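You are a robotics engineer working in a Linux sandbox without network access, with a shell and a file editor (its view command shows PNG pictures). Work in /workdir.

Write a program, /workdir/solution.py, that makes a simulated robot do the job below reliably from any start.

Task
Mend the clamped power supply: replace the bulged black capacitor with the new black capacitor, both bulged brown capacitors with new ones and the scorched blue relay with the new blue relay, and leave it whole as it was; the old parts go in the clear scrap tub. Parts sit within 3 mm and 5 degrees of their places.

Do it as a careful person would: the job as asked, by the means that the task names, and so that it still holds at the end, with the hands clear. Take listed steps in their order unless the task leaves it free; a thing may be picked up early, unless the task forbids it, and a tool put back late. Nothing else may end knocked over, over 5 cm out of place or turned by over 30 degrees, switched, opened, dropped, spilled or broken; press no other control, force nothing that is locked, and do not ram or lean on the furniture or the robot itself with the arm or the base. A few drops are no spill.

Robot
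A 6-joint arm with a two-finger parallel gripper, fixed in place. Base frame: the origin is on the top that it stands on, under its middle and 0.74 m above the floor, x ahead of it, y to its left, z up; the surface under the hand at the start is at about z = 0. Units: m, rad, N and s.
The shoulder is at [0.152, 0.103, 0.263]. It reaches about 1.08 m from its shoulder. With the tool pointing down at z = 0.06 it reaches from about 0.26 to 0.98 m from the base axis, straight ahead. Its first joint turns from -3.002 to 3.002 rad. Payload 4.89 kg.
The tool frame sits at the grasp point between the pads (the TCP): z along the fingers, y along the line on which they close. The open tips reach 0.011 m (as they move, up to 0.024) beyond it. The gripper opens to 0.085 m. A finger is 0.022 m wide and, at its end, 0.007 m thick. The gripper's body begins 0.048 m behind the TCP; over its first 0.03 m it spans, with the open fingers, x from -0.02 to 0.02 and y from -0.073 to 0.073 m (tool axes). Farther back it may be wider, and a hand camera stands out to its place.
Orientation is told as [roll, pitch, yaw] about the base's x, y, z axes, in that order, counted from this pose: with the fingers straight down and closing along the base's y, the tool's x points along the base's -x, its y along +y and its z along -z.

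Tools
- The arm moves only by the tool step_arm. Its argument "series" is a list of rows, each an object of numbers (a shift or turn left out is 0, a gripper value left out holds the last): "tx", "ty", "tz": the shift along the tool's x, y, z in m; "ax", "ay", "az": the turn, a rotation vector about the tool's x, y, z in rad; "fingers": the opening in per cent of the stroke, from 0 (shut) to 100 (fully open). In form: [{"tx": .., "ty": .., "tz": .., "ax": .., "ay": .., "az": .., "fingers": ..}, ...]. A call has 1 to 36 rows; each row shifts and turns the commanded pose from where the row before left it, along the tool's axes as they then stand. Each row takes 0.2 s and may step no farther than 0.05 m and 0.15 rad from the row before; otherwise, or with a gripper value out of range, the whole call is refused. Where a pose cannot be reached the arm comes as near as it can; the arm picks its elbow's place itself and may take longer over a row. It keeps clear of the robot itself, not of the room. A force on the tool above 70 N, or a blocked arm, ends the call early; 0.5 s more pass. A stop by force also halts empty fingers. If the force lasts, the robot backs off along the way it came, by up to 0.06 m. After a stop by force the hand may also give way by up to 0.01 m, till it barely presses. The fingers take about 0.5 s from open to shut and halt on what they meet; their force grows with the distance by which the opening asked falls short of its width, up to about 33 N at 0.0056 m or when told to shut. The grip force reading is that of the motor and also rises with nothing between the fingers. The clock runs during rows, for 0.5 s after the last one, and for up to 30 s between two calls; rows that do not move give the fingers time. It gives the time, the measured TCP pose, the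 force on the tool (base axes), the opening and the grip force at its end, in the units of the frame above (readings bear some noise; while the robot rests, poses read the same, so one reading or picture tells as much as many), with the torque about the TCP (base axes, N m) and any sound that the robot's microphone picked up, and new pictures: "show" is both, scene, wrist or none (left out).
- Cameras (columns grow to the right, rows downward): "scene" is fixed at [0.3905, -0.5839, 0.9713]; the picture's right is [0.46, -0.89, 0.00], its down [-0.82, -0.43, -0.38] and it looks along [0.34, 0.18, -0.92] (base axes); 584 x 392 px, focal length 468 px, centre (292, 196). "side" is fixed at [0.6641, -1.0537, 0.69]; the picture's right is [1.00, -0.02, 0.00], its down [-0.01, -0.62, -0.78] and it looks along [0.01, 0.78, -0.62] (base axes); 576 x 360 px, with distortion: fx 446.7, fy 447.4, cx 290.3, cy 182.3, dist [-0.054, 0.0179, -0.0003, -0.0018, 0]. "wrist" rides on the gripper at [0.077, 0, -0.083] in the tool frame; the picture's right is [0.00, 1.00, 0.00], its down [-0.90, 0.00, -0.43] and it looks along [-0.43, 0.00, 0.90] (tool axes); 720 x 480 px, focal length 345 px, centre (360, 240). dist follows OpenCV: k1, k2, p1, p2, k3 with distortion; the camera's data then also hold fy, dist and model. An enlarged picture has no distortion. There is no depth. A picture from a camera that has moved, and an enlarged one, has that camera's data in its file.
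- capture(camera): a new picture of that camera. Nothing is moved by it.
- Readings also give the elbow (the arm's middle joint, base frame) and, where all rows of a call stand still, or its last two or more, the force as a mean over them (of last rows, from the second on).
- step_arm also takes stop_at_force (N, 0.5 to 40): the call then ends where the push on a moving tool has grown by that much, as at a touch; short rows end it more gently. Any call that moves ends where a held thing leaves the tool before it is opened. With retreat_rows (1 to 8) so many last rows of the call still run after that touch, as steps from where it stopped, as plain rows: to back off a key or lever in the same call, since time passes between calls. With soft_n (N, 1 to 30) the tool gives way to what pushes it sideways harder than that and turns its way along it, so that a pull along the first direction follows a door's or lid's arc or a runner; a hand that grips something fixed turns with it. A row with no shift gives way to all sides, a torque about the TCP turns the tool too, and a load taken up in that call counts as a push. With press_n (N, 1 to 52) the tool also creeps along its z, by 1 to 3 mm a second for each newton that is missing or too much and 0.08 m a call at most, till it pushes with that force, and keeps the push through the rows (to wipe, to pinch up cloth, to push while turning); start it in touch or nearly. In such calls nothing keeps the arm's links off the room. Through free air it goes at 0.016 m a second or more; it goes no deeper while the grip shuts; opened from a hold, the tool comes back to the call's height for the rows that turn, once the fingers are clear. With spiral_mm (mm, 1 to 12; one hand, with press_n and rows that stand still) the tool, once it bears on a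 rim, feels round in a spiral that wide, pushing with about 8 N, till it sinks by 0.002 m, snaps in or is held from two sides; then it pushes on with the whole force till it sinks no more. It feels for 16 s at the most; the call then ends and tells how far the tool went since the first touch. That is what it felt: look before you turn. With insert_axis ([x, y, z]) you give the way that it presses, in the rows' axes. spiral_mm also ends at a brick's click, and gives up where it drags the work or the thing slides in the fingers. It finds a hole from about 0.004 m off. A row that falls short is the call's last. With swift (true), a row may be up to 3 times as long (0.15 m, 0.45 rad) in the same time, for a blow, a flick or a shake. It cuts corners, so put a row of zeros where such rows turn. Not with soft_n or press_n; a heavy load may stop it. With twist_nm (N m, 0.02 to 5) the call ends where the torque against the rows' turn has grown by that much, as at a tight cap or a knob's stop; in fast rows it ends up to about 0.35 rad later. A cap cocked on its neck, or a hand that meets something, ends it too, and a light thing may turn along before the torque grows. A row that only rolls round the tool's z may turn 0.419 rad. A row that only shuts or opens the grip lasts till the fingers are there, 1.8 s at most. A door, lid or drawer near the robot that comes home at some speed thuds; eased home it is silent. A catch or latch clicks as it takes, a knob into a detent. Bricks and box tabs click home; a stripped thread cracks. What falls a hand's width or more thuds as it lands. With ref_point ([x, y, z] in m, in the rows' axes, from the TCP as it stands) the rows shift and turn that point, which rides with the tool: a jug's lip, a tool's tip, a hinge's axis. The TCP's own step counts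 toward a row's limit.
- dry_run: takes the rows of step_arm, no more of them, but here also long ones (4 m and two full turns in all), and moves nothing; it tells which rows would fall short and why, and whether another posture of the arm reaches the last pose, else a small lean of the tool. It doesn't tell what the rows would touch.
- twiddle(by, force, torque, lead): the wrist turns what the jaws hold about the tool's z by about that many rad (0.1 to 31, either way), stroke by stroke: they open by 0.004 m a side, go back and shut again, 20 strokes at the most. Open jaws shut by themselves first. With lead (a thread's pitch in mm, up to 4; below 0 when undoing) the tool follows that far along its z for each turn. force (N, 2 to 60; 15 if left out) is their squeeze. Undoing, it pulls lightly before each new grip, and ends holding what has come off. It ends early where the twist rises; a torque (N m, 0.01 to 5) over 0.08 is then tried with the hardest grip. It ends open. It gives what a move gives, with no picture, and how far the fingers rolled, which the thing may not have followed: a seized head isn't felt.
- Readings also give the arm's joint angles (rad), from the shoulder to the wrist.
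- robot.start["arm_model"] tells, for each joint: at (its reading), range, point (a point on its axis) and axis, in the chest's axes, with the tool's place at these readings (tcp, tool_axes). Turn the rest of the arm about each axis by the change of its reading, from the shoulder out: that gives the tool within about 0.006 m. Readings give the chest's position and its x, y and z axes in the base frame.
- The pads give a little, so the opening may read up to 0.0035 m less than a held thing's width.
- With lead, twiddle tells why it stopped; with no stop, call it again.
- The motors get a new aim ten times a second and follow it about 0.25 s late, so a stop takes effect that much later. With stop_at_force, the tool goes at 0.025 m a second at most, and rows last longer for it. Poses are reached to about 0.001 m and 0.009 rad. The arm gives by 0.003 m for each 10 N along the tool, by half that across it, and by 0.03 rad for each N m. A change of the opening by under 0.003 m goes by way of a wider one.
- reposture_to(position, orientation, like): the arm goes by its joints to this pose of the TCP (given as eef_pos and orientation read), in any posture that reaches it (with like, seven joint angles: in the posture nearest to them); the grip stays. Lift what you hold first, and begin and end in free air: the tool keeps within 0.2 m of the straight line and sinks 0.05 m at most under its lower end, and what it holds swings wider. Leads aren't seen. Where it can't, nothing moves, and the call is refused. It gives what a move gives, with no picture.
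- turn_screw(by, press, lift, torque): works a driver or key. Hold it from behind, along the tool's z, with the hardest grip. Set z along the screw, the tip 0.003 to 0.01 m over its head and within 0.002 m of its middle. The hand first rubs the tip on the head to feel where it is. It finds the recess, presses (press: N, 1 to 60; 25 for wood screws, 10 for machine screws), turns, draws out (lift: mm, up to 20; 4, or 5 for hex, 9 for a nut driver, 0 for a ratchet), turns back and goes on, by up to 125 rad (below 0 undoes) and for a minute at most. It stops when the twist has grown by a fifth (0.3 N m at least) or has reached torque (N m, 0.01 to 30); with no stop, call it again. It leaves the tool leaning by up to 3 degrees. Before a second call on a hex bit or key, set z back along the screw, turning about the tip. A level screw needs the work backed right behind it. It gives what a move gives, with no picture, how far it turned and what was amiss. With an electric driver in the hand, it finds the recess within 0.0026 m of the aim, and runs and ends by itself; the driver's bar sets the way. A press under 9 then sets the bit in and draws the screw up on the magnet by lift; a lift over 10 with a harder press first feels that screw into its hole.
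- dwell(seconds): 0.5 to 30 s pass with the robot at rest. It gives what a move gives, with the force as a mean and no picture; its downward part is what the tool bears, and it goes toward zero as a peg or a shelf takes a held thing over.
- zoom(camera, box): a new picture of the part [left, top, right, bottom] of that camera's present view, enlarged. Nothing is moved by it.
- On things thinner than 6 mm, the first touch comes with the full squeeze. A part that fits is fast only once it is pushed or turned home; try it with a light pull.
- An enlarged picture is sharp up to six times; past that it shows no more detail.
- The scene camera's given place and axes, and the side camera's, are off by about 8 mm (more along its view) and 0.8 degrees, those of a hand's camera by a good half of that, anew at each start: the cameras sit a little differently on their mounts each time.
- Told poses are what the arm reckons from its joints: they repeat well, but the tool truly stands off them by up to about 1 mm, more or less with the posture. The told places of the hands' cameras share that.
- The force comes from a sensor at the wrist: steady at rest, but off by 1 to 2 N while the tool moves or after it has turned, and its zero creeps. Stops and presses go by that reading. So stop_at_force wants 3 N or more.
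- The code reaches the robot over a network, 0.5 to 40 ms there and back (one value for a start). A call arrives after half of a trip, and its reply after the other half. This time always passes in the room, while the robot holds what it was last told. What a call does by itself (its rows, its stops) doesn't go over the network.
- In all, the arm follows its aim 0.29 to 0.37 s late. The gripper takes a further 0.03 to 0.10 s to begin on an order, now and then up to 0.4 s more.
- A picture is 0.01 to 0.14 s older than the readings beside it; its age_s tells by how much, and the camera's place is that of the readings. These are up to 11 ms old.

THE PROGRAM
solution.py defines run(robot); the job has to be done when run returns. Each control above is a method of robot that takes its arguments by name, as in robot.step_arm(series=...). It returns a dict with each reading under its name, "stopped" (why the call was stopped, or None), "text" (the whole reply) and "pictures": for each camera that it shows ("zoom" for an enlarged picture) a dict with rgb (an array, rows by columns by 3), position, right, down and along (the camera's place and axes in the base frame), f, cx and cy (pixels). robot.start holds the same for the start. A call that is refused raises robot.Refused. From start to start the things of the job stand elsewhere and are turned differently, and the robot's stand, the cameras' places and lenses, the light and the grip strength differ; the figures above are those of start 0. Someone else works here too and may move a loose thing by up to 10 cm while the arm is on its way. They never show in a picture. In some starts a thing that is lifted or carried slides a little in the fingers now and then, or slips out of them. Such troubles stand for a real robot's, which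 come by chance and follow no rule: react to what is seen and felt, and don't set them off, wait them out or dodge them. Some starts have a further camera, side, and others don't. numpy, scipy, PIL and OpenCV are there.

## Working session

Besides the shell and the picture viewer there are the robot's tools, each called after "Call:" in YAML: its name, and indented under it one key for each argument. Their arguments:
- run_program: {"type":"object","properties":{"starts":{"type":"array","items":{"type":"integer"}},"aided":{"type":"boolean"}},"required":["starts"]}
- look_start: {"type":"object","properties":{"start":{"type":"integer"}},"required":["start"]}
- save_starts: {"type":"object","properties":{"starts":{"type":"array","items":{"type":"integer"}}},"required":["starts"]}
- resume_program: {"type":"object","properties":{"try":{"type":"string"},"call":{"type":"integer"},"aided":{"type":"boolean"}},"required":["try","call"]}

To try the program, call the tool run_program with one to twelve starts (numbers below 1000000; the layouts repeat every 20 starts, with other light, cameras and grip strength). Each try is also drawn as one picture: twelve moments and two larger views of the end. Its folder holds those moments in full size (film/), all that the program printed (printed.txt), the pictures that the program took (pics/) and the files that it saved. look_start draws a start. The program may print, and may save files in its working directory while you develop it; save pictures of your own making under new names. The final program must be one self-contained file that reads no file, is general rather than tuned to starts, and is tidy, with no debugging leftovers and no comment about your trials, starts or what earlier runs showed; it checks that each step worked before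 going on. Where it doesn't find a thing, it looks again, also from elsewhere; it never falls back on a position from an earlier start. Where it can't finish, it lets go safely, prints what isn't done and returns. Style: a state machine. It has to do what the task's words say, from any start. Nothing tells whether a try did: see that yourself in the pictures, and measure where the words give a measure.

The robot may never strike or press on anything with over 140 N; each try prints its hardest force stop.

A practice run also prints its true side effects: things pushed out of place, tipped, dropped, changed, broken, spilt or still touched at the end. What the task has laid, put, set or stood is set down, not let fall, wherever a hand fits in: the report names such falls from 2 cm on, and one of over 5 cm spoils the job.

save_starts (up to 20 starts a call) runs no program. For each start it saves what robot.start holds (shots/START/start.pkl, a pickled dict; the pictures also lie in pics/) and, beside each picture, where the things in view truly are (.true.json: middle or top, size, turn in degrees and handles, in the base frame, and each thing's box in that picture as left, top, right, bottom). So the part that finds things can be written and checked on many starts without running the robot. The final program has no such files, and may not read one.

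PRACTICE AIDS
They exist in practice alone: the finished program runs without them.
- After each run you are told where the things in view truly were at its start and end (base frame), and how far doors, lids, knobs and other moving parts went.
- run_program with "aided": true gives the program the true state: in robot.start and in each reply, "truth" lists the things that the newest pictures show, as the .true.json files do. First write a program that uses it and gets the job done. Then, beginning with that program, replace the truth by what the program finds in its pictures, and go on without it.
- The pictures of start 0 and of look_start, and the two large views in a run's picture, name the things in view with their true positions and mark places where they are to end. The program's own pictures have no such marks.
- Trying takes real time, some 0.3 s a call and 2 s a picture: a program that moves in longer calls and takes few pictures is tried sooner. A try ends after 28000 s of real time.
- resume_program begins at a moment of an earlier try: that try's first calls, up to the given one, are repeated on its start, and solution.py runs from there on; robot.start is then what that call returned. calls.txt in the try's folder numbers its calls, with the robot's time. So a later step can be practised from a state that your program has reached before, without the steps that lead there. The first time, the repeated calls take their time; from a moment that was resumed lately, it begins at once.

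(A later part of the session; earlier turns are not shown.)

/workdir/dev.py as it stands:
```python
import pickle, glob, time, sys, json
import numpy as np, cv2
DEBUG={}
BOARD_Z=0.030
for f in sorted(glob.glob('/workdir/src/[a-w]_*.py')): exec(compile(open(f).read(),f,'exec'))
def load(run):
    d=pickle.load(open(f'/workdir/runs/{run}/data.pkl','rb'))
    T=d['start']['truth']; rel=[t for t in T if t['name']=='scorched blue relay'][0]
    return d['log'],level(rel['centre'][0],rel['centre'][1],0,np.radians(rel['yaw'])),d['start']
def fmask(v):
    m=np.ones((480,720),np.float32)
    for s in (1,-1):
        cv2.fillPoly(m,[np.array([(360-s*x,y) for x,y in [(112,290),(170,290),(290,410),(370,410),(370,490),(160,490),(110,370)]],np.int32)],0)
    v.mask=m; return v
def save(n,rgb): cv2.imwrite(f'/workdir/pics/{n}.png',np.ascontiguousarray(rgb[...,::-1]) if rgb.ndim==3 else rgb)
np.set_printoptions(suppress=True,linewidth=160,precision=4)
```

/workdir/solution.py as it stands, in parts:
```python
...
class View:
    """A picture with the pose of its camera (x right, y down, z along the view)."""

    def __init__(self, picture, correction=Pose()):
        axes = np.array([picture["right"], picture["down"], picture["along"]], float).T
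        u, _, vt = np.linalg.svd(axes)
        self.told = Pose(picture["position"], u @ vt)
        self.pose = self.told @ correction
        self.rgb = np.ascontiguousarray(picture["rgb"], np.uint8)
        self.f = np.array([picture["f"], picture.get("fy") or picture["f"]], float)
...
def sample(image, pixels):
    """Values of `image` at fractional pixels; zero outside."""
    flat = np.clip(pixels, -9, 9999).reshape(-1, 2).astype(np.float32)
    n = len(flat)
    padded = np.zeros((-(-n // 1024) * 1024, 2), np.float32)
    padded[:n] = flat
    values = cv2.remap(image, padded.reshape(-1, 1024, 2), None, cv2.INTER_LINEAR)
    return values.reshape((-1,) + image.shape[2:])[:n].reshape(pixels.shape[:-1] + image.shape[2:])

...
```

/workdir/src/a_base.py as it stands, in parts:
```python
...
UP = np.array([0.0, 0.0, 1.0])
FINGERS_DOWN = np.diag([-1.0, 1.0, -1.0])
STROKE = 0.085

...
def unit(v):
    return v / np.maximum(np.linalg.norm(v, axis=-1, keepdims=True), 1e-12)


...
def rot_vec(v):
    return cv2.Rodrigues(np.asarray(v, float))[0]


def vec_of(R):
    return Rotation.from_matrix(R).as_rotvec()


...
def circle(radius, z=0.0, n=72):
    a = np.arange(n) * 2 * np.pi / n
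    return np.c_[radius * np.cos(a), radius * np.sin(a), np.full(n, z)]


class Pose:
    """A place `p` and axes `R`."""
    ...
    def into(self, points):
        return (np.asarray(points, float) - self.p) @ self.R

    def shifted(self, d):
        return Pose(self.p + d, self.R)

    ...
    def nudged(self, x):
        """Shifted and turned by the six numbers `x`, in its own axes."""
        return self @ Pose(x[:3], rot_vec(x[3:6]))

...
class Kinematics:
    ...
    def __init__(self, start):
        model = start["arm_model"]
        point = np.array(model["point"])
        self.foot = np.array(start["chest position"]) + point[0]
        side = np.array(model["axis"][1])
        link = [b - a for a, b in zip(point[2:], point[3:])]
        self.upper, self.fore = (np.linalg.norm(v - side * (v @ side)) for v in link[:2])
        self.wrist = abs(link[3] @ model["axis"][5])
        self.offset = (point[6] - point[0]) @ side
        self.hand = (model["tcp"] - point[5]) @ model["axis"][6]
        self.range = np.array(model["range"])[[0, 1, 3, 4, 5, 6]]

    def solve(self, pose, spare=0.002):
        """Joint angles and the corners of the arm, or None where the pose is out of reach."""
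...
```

View /workdir/pics/a.png

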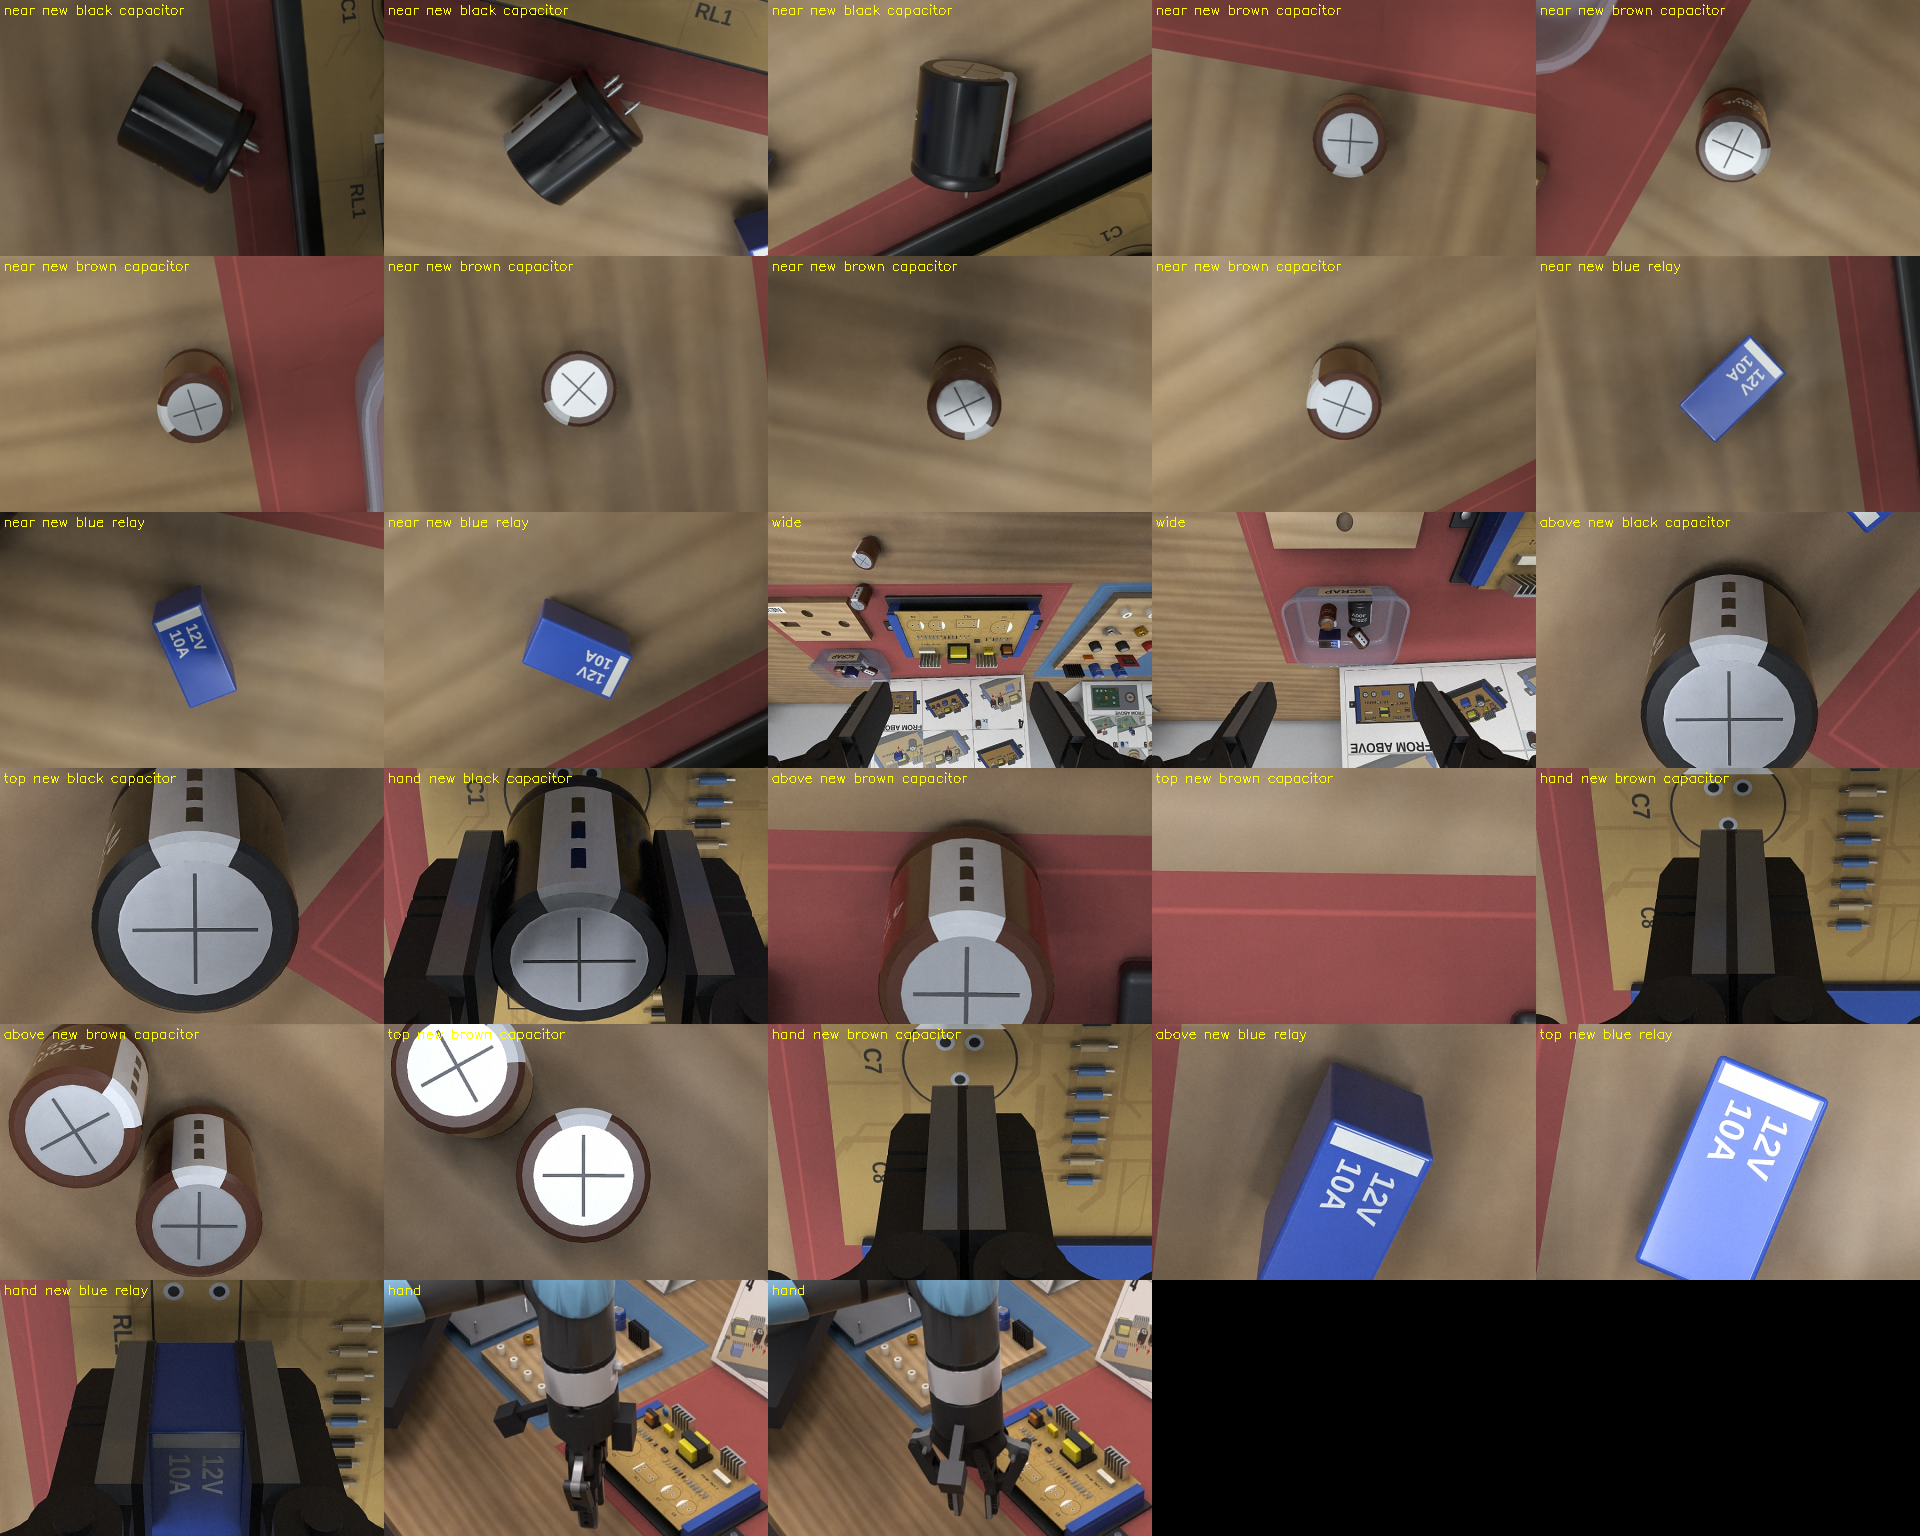

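```bash
cd /workdir; df -h . | tail -1; rm src/c_calib.py; mv src/x_collect.py old_collect.py
cat > src/b_view.py <<'E'


# ---------------------------------------------------------------------------- pictures

BRIGHT, BLUE, RED = np.array([[1, 1, 1], [-3, 0, 3], [3, -3, 0]], np.float32) / 3


def log_colour(rgb):
    return np.log(np.asarray(rgb, np.float32) + 10)


def sample(image, pixels):
    """Values of `image` at fractional pixels; zero outside."""
    flat = np.clip(pixels, -9, 9999).reshape(-1, 2).astype(np.float32)
    n = len(flat)
    padded = np.zeros((n // 1024 * 1024 + 1024, 2), np.float32)
    padded[:n] = flat
    values = cv2.remap(image, padded.reshape(-1, 1024, 2), None, cv2.INTER_LINEAR)
    return values.reshape((-1,) + image.shape[2:])[:n].reshape(pixels.shape[:-1] + image.shape[2:])


def cells(frame, box, cell):
    """A raster of points on the plane of `frame`: columns along x, rows along y."""
    x, y = np.meshgrid(np.arange(box[0], box[2], cell), np.arange(box[1], box[3], cell))
    return frame.out(np.dstack([x, y, 0 * x]))


class View:
    """A picture with the pose of its camera (x right, y down, z along the view)."""

    def __init__(self, picture, correction=Pose()):
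        axes = np.array([picture["right"], picture["down"], picture["along"]], float).T
        u, _, vt = np.linalg.svd(axes)
        self.told = Pose(picture["position"], u @ vt)
        self.pose = self.told @ correction
        self.rgb = np.ascontiguousarray(picture["rgb"], np.uint8)
        self.f = np.array([picture["f"], picture.get("fy") or picture["f"]], float)
        self.centre = np.array([picture["cx"], picture["cy"]]) - 0.5
        self.size = np.array(self.rgb.shape[1::-1])
        self.mask = np.ones(self.rgb.shape[:2], np.float32)
        self.blurred = (None, None)

    def pixels(self, points):
        q = self.pose.into(points)
        return q[..., :2] / np.maximum(q[..., 2:], 1e-4) * self.f + self.centre

    def sees(self, points):
        return sample(self.mask, self.pixels(points)) > 0.99

    def hide(self, corners):
        """Leaves out the part of the picture that a convex body covers."""
        outline = cv2.convexHull(np.clip(self.pixels(corners), -1e5, 1e5).astype(np.int32))
        cv2.fillConvexPoly(self.mask, outline, 0.0)

    def smooth(self, place, length):
        """The picture blurred by about `length` at the distance of `place`."""
        pixels = length * self.f[0] / np.linalg.norm(place - self.pose.p)
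        sigma = 1.4 ** np.round(np.log(np.clip(pixels, 0.5, 12)) / np.log(1.4))
        if sigma != self.blurred[0]:
            self.blurred = sigma, cv2.GaussianBlur(self.rgb.astype(np.float32), (0, 0), sigma)
        return self.blurred[1]


# ---------------------------------------------------------------------------- shapes and their edges

def stroke(a, b, faces, higher, cue, weight, step):
    """Samples of a straight edge across which `cue` rises toward `higher`.

    It shows where exactly one of its two `faces` is turned to the camera.
    """
    a, b = np.array(a, float), np.array(b, float)
    length = np.linalg.norm(b - a)
    n = max(1, round(length / step))
    rest = np.r_[unit(b - a), higher, cue, faces[0], faces[1], weight * length / n]
    return np.c_[a + np.outer((np.arange(n) + 0.5) / n, b - a), np.tile(rest, (n, 1))]


def patch(corners, face, cue, weight=1.0, step=1.5, sides=None):
    """The border of a convex patch on a flat face; `cue` is higher inside."""
    corners = np.array(corners, float)
    middle, edges = corners.mean(0), []
    for i in range(len(corners)) if sides is None else sides:
        a, b = corners[i], corners[(i + 1) % len(corners)]
        inward = np.cross(face, b - a)
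        edges.append(stroke(a, b, (face, np.zeros(3)), unit(inward * (inward @ (middle - a))), cue, weight, step))
    return np.vstack(edges)


def oblong(x0, x1, y0, y1, z):
    return [(x0, y0, z), (x1, y0, z), (x1, y1, z), (x0, y1, z)]


def rounded(half_x, half_y, radius, n):
    """The outline of an oblong whose corners are rounded with `n` points each."""
    angles = (np.arange(4)[:, None] + (np.arange(n) + 0.5) / n).ravel() * np.pi / 2
    way = np.c_[np.cos(angles), np.sin(angles), 0 * angles]
    return np.sign(way) * [half_x - radius, half_y - radius, 0] + radius * way


def prism(outline, height, fillet, cue, weight=1.0, step=1.5):
    """The silhouette of a convex prism below z = 0 with rounded rims; `cue` is higher inside."""
    following = np.roll(outline, -1, 0)
    normals = unit(np.cross(following - outline, UP))
    edges = []
    for a, b, normal, before in zip(outline, following, normals, np.roll(normals, 1, 0)):
        edges.append(stroke(a - fillet * UP, a - (height - fillet) * UP, (normal, before),
                            -unit(normal + before), cue, weight, step))
        for angle in np.array([1, 3, 5, 7]) * np.pi / 8:
            upper, out, lower = (np.sin(t) * normal + np.cos(t) * UP for t in angle + np.array([-1, 0, 1]) * np.pi / 8)
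            shift = fillet * (out - normal) - (fillet if out[2] > 0 else height - fillet) * UP
            edges.append(stroke(a + shift, b + shift, (upper, lower), -out, cue, weight, step))
    return np.vstack(edges)


class Shape:
    """The edges by which a thing is known, given in millimetres in its own frame."""

    def __init__(self, *edges):
        table = np.vstack(edges)
        self.point, self.tangent, self.higher, self.cue = (table[:, i:i + 3] for i in (0, 3, 6, 9))
        self.point = self.point * MM
        self.faces, self.weight = table[:, 12:18].reshape(-1, 2, 3), table[:, 18]
        self.grazing = np.where(self.faces[:, 1].any(1), 0.0, 0.2)[:, None]

    def trace(self, pose, view, most=2000):
        """The edges that face the camera: their points, the way across them, cues and weights."""
        toward = unit(pose.into(view.pose.p) - self.point)
        facing = np.einsum("ni,nki->nk", toward, self.faces) > self.grazing
        keep = np.flatnonzero(facing[:, 0] != facing[:, 1])
        keep = keep[::len(keep) // most + 1]
        across = np.cross(toward[keep], self.tangent[keep])
        weight = self.weight[keep] * np.linalg.norm(across, axis=1)
        across = unit(across * np.sum(across * self.higher[keep], 1, keepdims=True))
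        return pose.out(self.point[keep]), across @ pose.R.T, self.cue[keep].astype(np.float32), weight

    def scores(self, pose, views, reach, offsets=np.zeros((1, 3)), most=2000):
        """How well the pictures show these edges within `reach`, from 0 to 1, at each offset of the pose."""
        total, seen, whole = 0.0, 0.0, 1e-9
        for view in views:
            points, across, cue, weight = self.trace(pose, view, most)
            sides = [view.pixels(points + side * reach * across + offsets[:, None]) for side in (1, -1)]
            high, low = (log_colour(sample(view.smooth(pose.p, reach / 3), side)) for side in sides)
            shown = (sample(view.mask, sides[0]) * sample(view.mask, sides[1]) > 0.99) * weight
            rise = np.maximum(np.tanh(np.einsum("mni,ni->mn", high - low, cue) / 0.25), -0.5)
            total, seen, whole = total + (rise * shown).sum(1), seen + shown.sum(1), whole + weight.sum()
        return total / np.maximum(seen, 0.6 * whole)

    def score(self, pose, views, reach=0.3 * MM):
        return float(self.scores(pose, views, reach)[0])

    def search(self, poses, offsets, views, reach):
        """The best of the poses, each tried at all offsets."""
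        table = np.array([self.scores(pose, views, reach, offsets, most=90) for pose in poses])
        i, j = np.unravel_index(table.argmax(), table.shape)
        return poses[i].shifted(offsets[j])

    def misses(self, pose, view, reach):
        """How far across each edge the picture shows it, and how much that counts."""
        points, across, cue, weight = self.trace(pose, view)
        along = np.cross(across, unit(points - view.pose.p))
        step = reach / 8
        offsets = np.arange(-11, 12) * step
        line = points[:, None] + offsets[:, None] * across[:, None]
        image = view.smooth(pose.p, step)
        colour = sum(sample(image, view.pixels(line + t * 0.3 * MM * along[:, None])) for t in (-1, 0, 1)) / 3
        level = np.einsum("nki,ni->nk", log_colour(colour), cue)
        rise = level[:, 4:-2] - level[:, 2:-4]
        peak = np.argmax(rise * np.exp(-0.7 * (offsets[3:-3] / reach) ** 2), 1) + 3
        row = np.arange(len(points))
        near = peak[:, None] + np.arange(-3, 4)
        window = colour[row[:, None], near]
        slope = np.maximum(np.einsum("nki,ni->nk", np.diff(window, axis=1), window[:, 5] - window[:, 1]), 0) ** 2
        miss = offsets[peak] + step * (slope @ np.arange(-2.5, 3)) / (slope.sum(1) + 1e-9)
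        strength = np.tanh(np.maximum(level[row, peak + 2] - level[row, peak - 2], 0) / 0.25) ** 2
        return points, across, miss, weight * strength * view.sees(line[:, [3, -4]]).all(1)

    def fit(self, pose, views, slack, reaches, axes=np.eye(3)):
        """Draws the pose onto the edges; `slack` is how far it may shift along and turn about `axes`."""
        first, x = pose, np.zeros(6)
        for reach in reaches:
            points, across, miss, weight = map(np.concatenate, zip(*(self.misses(pose, v, reach) for v in views)))
            rows = np.c_[across @ axes, np.cross(points - pose.p, across) @ axes]
            noise = reach / 4
            change = np.zeros(6)
            for spread in (4, 2, 1, 1):
                w = weight / (1 + ((miss - rows @ change) / (spread * noise)) ** 2) ** 2 / (2 * noise) ** 2
                change = np.linalg.solve(rows.T * w @ rows + np.diag(np.power(slack, -2.0)),
                                         rows.T * w @ miss - x / np.square(slack))
            x = x + change
            pose = Pose(first.p + axes @ x[:3], rot_vec(axes @ x[3:]) @ first.R)
        return pose
E
sed -i 's/^STROKE = 0.085/STROKE = 0.085\nMM = 0.001/' src/a_base.py
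cat > t8.py <<'E'
from dev import *
log,S,st=load('007_start39'); log3,S3,st3=load('006_start3')
p,R,x=pickle.load(open('/tmp/S39.pkl','rb')); S=Pose(p,R); corr=Pose().nudged(x)
ims=[l['pic']['rgb'] for l in log if l['tag']=='cal'][:6]
save('a',np.vstack([np.hstack(ims[i:i+3]) for i in (0,3)]))
l=[l for l in log3 if l['tag']=='survey']
save('b',np.vstack([np.hstack([q['pic']['rgb'] for q in l[i:i+3]]) for i in (0,3)]))
print([t for t in st['truth'] if t['name'] in('leaflet',)], [t for l in log+log3 for t in (l.get('truth') or []) if t['name'] in('leaflet','clear scrap tub')][:3])
E
python t8.py
```

```text
/dev/vda        252G  1.6G   80G   2% /
[{'name': 'leaflet', 'centre': [0.763, 0.002, 0.133], 'size': [0.42, 0.193, 0.265], 'yaw': -41.0, 'tilt': 0, 'foot_top_z': [0.0, 0.265]}] [{'name': 'clear scrap tub', 'centre': [0.778, -0.276, 0.023], 'size': [0.14, 0.11, 0.045], 'yaw': -45.0, 'tilt': 0, 'foot_top_z': [0.0, 0.045]}, {'name': 'leaflet', 'centre': [0.763, 0.002, 0.133], 'size': [0.42, 0.193, 0.265], 'yaw': -41.0, 'tilt': 0, 'foot_top_z': [0.0, 0.265]}, {'name': 'clear scrap tub', 'centre': [0.778, -0.276, 0.023], 'size': [0.14, 0.11, 0.045], 'yaw': -45.0, 'tilt': 0, 'foot_top_z': [0.0, 0.045]}]
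```

View /workdir/pics/a.png

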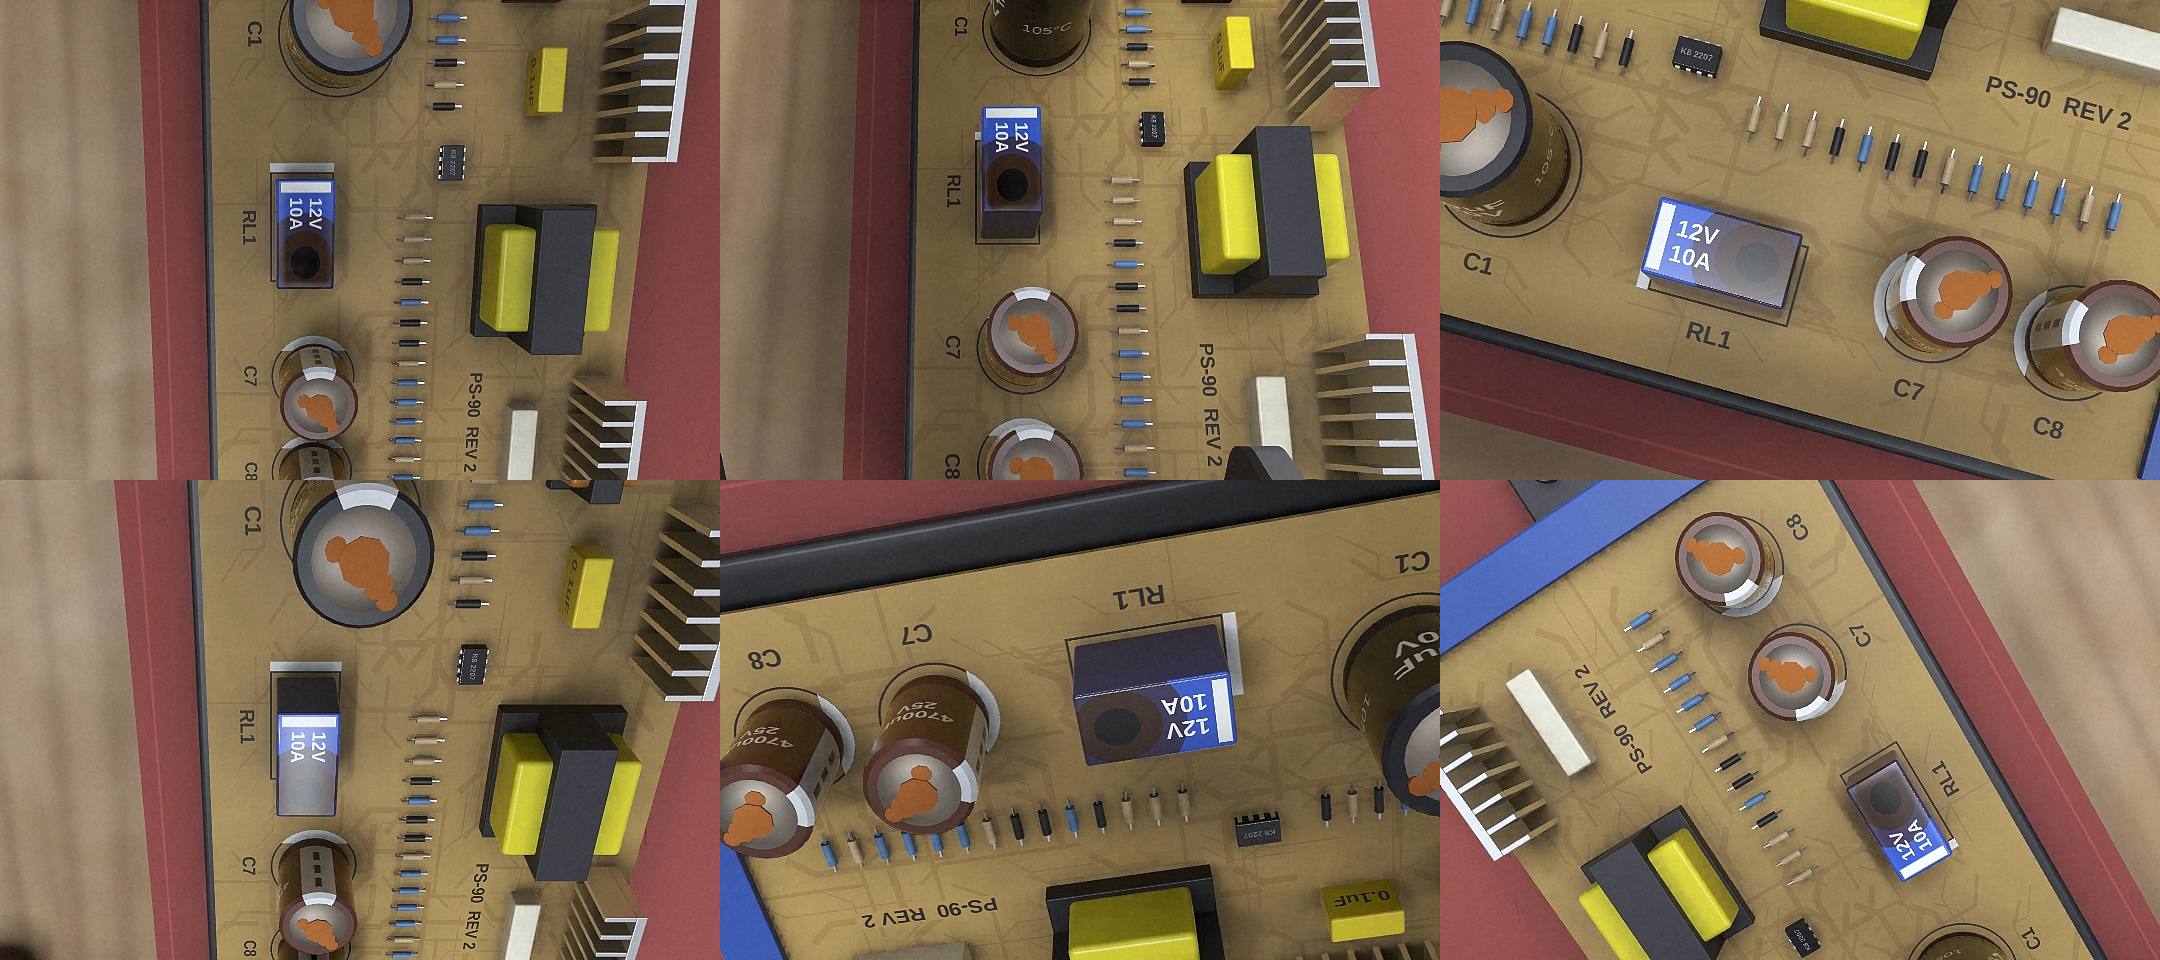

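View /workdir/pics/b.png

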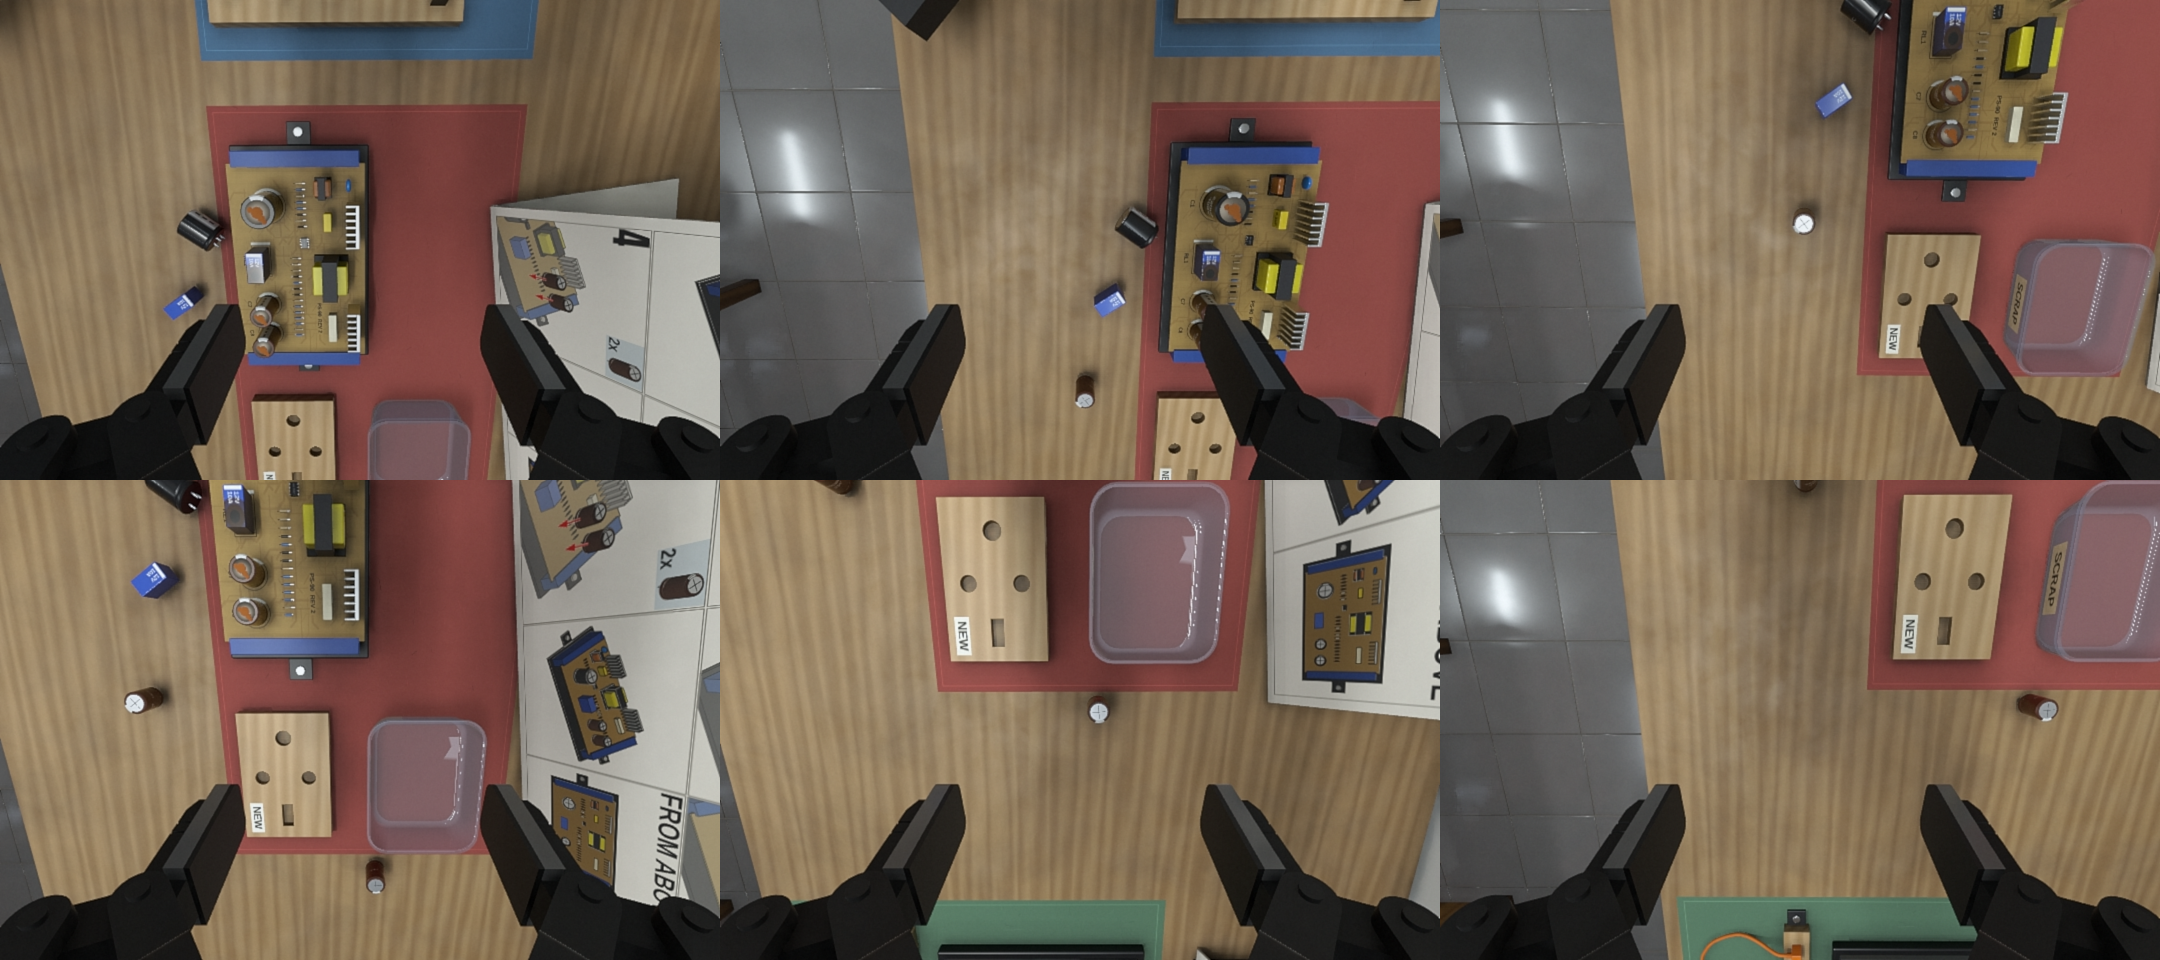

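```bash
cd /workdir; cat > src/c_things.py <<'E'


# ---------------------------------------------------------------------------- the things of the job

class Solid:
    """An obstacle: a box with rounded upright corners, hollow if it has a `wall`."""

    def __init__(self, pose, half, radius=0.0, wall=0.0):
        self.pose, self.half, self.radius, self.wall = pose, np.array(half, float), radius, wall

    def distance(self, points):
        q = np.abs(self.pose.into(points)) - self.half + [self.radius, self.radius, 0]
        side = box_distance(q[..., 0], q[..., 1]) - self.radius
        if self.wall:
            side = np.maximum(side, -side - self.wall)
        return box_distance(side, q[..., 2])

    def corners(self):
        ring = rounded(*self.half[:2], self.radius, 4)
        return self.pose.out(np.vstack([ring + self.half[2] * UP, ring - self.half[2] * UP]))


def box_distance(a, b):
    return np.hypot(np.maximum(a, 0), np.maximum(b, 0)) + np.minimum(np.maximum(a, b), 0)


def block_of(frame, x0, x1, y0, y1, height, radius=0.0, wall=0.0):
    """A solid that stands on the plane of `frame`, given in millimetres."""
    middle = Pose(np.array([x0 + x1, y0 + y1, height]) / 2 * MM)
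    return Solid(frame @ middle, np.array([x1 - x0, y1 - y0, height]) / 2 * MM, radius * MM, wall * MM)


class Kind:
    """A sort of part.  `body` is what shows however it is spun, `marks` show how it is spun."""

    def __init__(self, name, half, height, pins, body, marks, unspoilt):
        self.name, self.half, self.height, self.pins = name, np.array(half) * MM, height * MM, pins * MM
        self.round = half[0] == half[1]
        self.length = self.height + self.pins
        self.body, self.marks, self.whole = Shape(body), Shape(marks), Shape(body, marks, unspoilt)
        self.unspoilt = Shape(unspoilt)


def capacitor(name, radius, height, disc, cross, stripe_end, dash_width, dashes):
    outline, sweep = circle(radius, n=24), np.radians(25)
    body = [prism(outline, height, 1.0, -BRIGHT, 0.5)]
    body.append(patch(circle(disc, n=24), UP, BRIGHT, sides=[i for i in range(24) if not 10 <= i < 14]))
    marks = []
    for side in (1, -1):
        out = np.array([-np.cos(sweep), side * np.sin(sweep), 0])
        inward = side * np.cross(UP, out)
        marks.append(stroke(out * (disc + 0.4), out * (radius - 0.4), (UP, 0 * UP), inward, BRIGHT, 3.0, 0.5))
        marks.append(stroke(out * radius - UP, out * radius - stripe_end * UP, (out, 0 * UP), inward, BRIGHT, 1.0, 1.5))
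    for top, bottom in dashes:
        corners = [(-radius, y * dash_width / 2, -z) for y, z in ((1, top), (1, bottom), (-1, bottom), (-1, top))]
        marks.append(patch(corners, (-1, 0, 0), -BRIGHT, step=0.6))
    vents = [patch(oblong(-a, a, -b, b, 0), UP, -BRIGHT, 0.5) for a, b in ((cross, 0.25), (0.25, cross))]
    return Kind(name, (radius, radius), height, 6, np.vstack(body), np.vstack(marks), np.vstack(vents))


def relay(name):
    bar = patch(oblong(-14.3, -11.5, -6.75, 6.75, 0), UP, BRIGHT, 2.0, 0.7)
    outline = rounded(15, 8, 0.8, 2)
    far_end = patch(oblong(0, 14.7, -7.7, 7.7, 0), UP, BLUE, 0.01, sides=[1])
    return Kind(name, (15, 8), 24, 5, np.vstack([prism(outline, 24, 0.8, BLUE), bar]), bar, far_end)


BLACK_CAP = capacitor("black capacitor", 15, 35, 11.1, 9.05, 30.7, 2.4, [(5.4, 10.7), (13.3, 18.6), (21.3, 26.6)])
BROWN_CAP = capacitor("brown capacitor", 11, 30, 8.15, 6.65, 24.7, 1.8, [(4, 8.3), (10.4, 14.7), (17, 21.3)])
RELAY = relay("blue relay")

BOARD_Z = 30 * MM
MAT = (-148, 356, -50, 263)
STATION = Shape(patch(oblong(*MAT, 0), UP, RED, step=12),
                patch(oblong(-110, 125, -30, 107, 10), UP, -RED, step=12),
                *(patch(oblong(x, x + 15, -23, 99, 33), UP, BLUE, 2.0, 8) for x in (-108, 103)))
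TUB = Shape(patch(rounded(70, 55, 22, 5) + 45 * UP, UP, BLUE, step=4), patch(rounded(66, 51, 18, 5), UP, BLUE, 0.5, 4))
BLOCK = Shape(patch(oblong(-72, 72, -48, 48, 14), UP, BRIGHT, step=4))
CARD = Shape(patch([(-210, 0, 0), (210, 0, 0), (210, 50, 100), (-210, 50, 100)], unit(np.array([0, -2, 1])), BLUE,
                   step=8, sides=[0, 1, 3]))
E
cat >> dev.py <<'E'
def overlay(v,shape,pose,reach=None,k=1,gain=1.0):
    im=cv2.resize(np.clip(v.rgb*gain,0,255).astype(np.uint8),None,fx=k,fy=k,interpolation=cv2.INTER_CUBIC)
    P,A,c,w=shape.trace(pose,v)
    for q,s in zip(v.pixels(P),v.sees(P)): cv2.circle(im,tuple(int(x) for x in np.clip((q+0.5)*k-0.5,-9,9999)*16),16,(0,255,0) if s else (255,0,0),-1,cv2.LINE_AA,4)
    return im
def tile(ims,cols,w=None):
    if w: ims=[cv2.resize(i,(w,w*2//3),interpolation=cv2.INTER_AREA) for i in ims]
    ims=list(ims)
    while len(ims)%cols: ims.append(ims[0]*0)
    return np.vstack([np.hstack(ims[i:i+cols]) for i in range(0,len(ims),cols)])
E
cat > t8.py <<'E'
from dev import *
log,S,st=load('007_start39'); log3,S3,st3=load('006_start3')
p,R,x=pickle.load(open('/tmp/S39.pkl','rb')); S=Pose(p,R); corr=Pose().nudged(x)
K={'black':BLACK_CAP,'brown':BROWN_CAP,'blue':RELAY}
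ims=[]
for name,k in (('black',0),('brown',1),('blue',0)):
    L=[[l for l in log if l['tag'].startswith(t+' new '+name)][k] for t in('above','top')]
    V=[View(l['pic'],corr) for l in L]; t=L[0]['thing']; kind=K[name]
    P0=level(*t['centre'][:2],kind.length+S.p[2],np.radians(t['yaw']))
    t0=time.time()
    P=kind.whole.fit(P0,V,[0.01]*3+[0.003,0.003,0.2],np.array([2,1.2,0.7,0.4,0.4])*MM)
    print(name,(P.p-P0.p)*1e3,np.degrees(vec_of(P.R@P0.R.T)),[kind.whole.score(P,[v]) for v in V],time.time()-t0)
    ims+=[overlay(v,kind.whole,P) for v in V]
save('a',tile(ims,2))
c3=Pose().nudged(np.array([-0.88,-1.57,-4.85,-7.79,-2.22,-0.96])/1000)
V=[fmask(View(l['pic'],c3)) for l in log3 if l['tag']=='survey']
ims=[]
for v in (V[0],V[3],V[4],V[5]):
    k=1.5
    im=cv2.resize(v.rgb,None,fx=k,fy=k,interpolation=cv2.INTER_CUBIC)
    for sh,P in((STATION,S3),(TUB,S3@level(.25,.163,0,0)),(BLOCK,S3@level(.25,.018,0,0)),(CARD,S3@level(.16,.266,0,0.15))):
        for q in v.pixels(sh.trace(P,v)[0]): cv2.circle(im,tuple(int(x) for x in np.clip((q+0.5)*k-0.5,-9,9999)*16),16,(0,255,0),-1,cv2.LINE_AA,4)
    ims.append(im)
save('b',tile(ims,2))
E
python t8.py
```

```text
black [-0.7461 -0.7965  0.5551] [ 0.0188 -0.0711  0.0459] [0.9041566023263937, 0.9174096460586681] 0.07589936256408691
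brown [-0.6462  0.0441  0.1621] [-0.0409  0.0282 -0.451 ] [0.9248245850098488, 0.8961760738953362] 0.03666186332702637
blue [-0.264  -0.111  -0.0957] [-0.0431 -0.0601 -0.4597] [0.9033584007169939, 0.884539904207482] 0.04127311706542969
```

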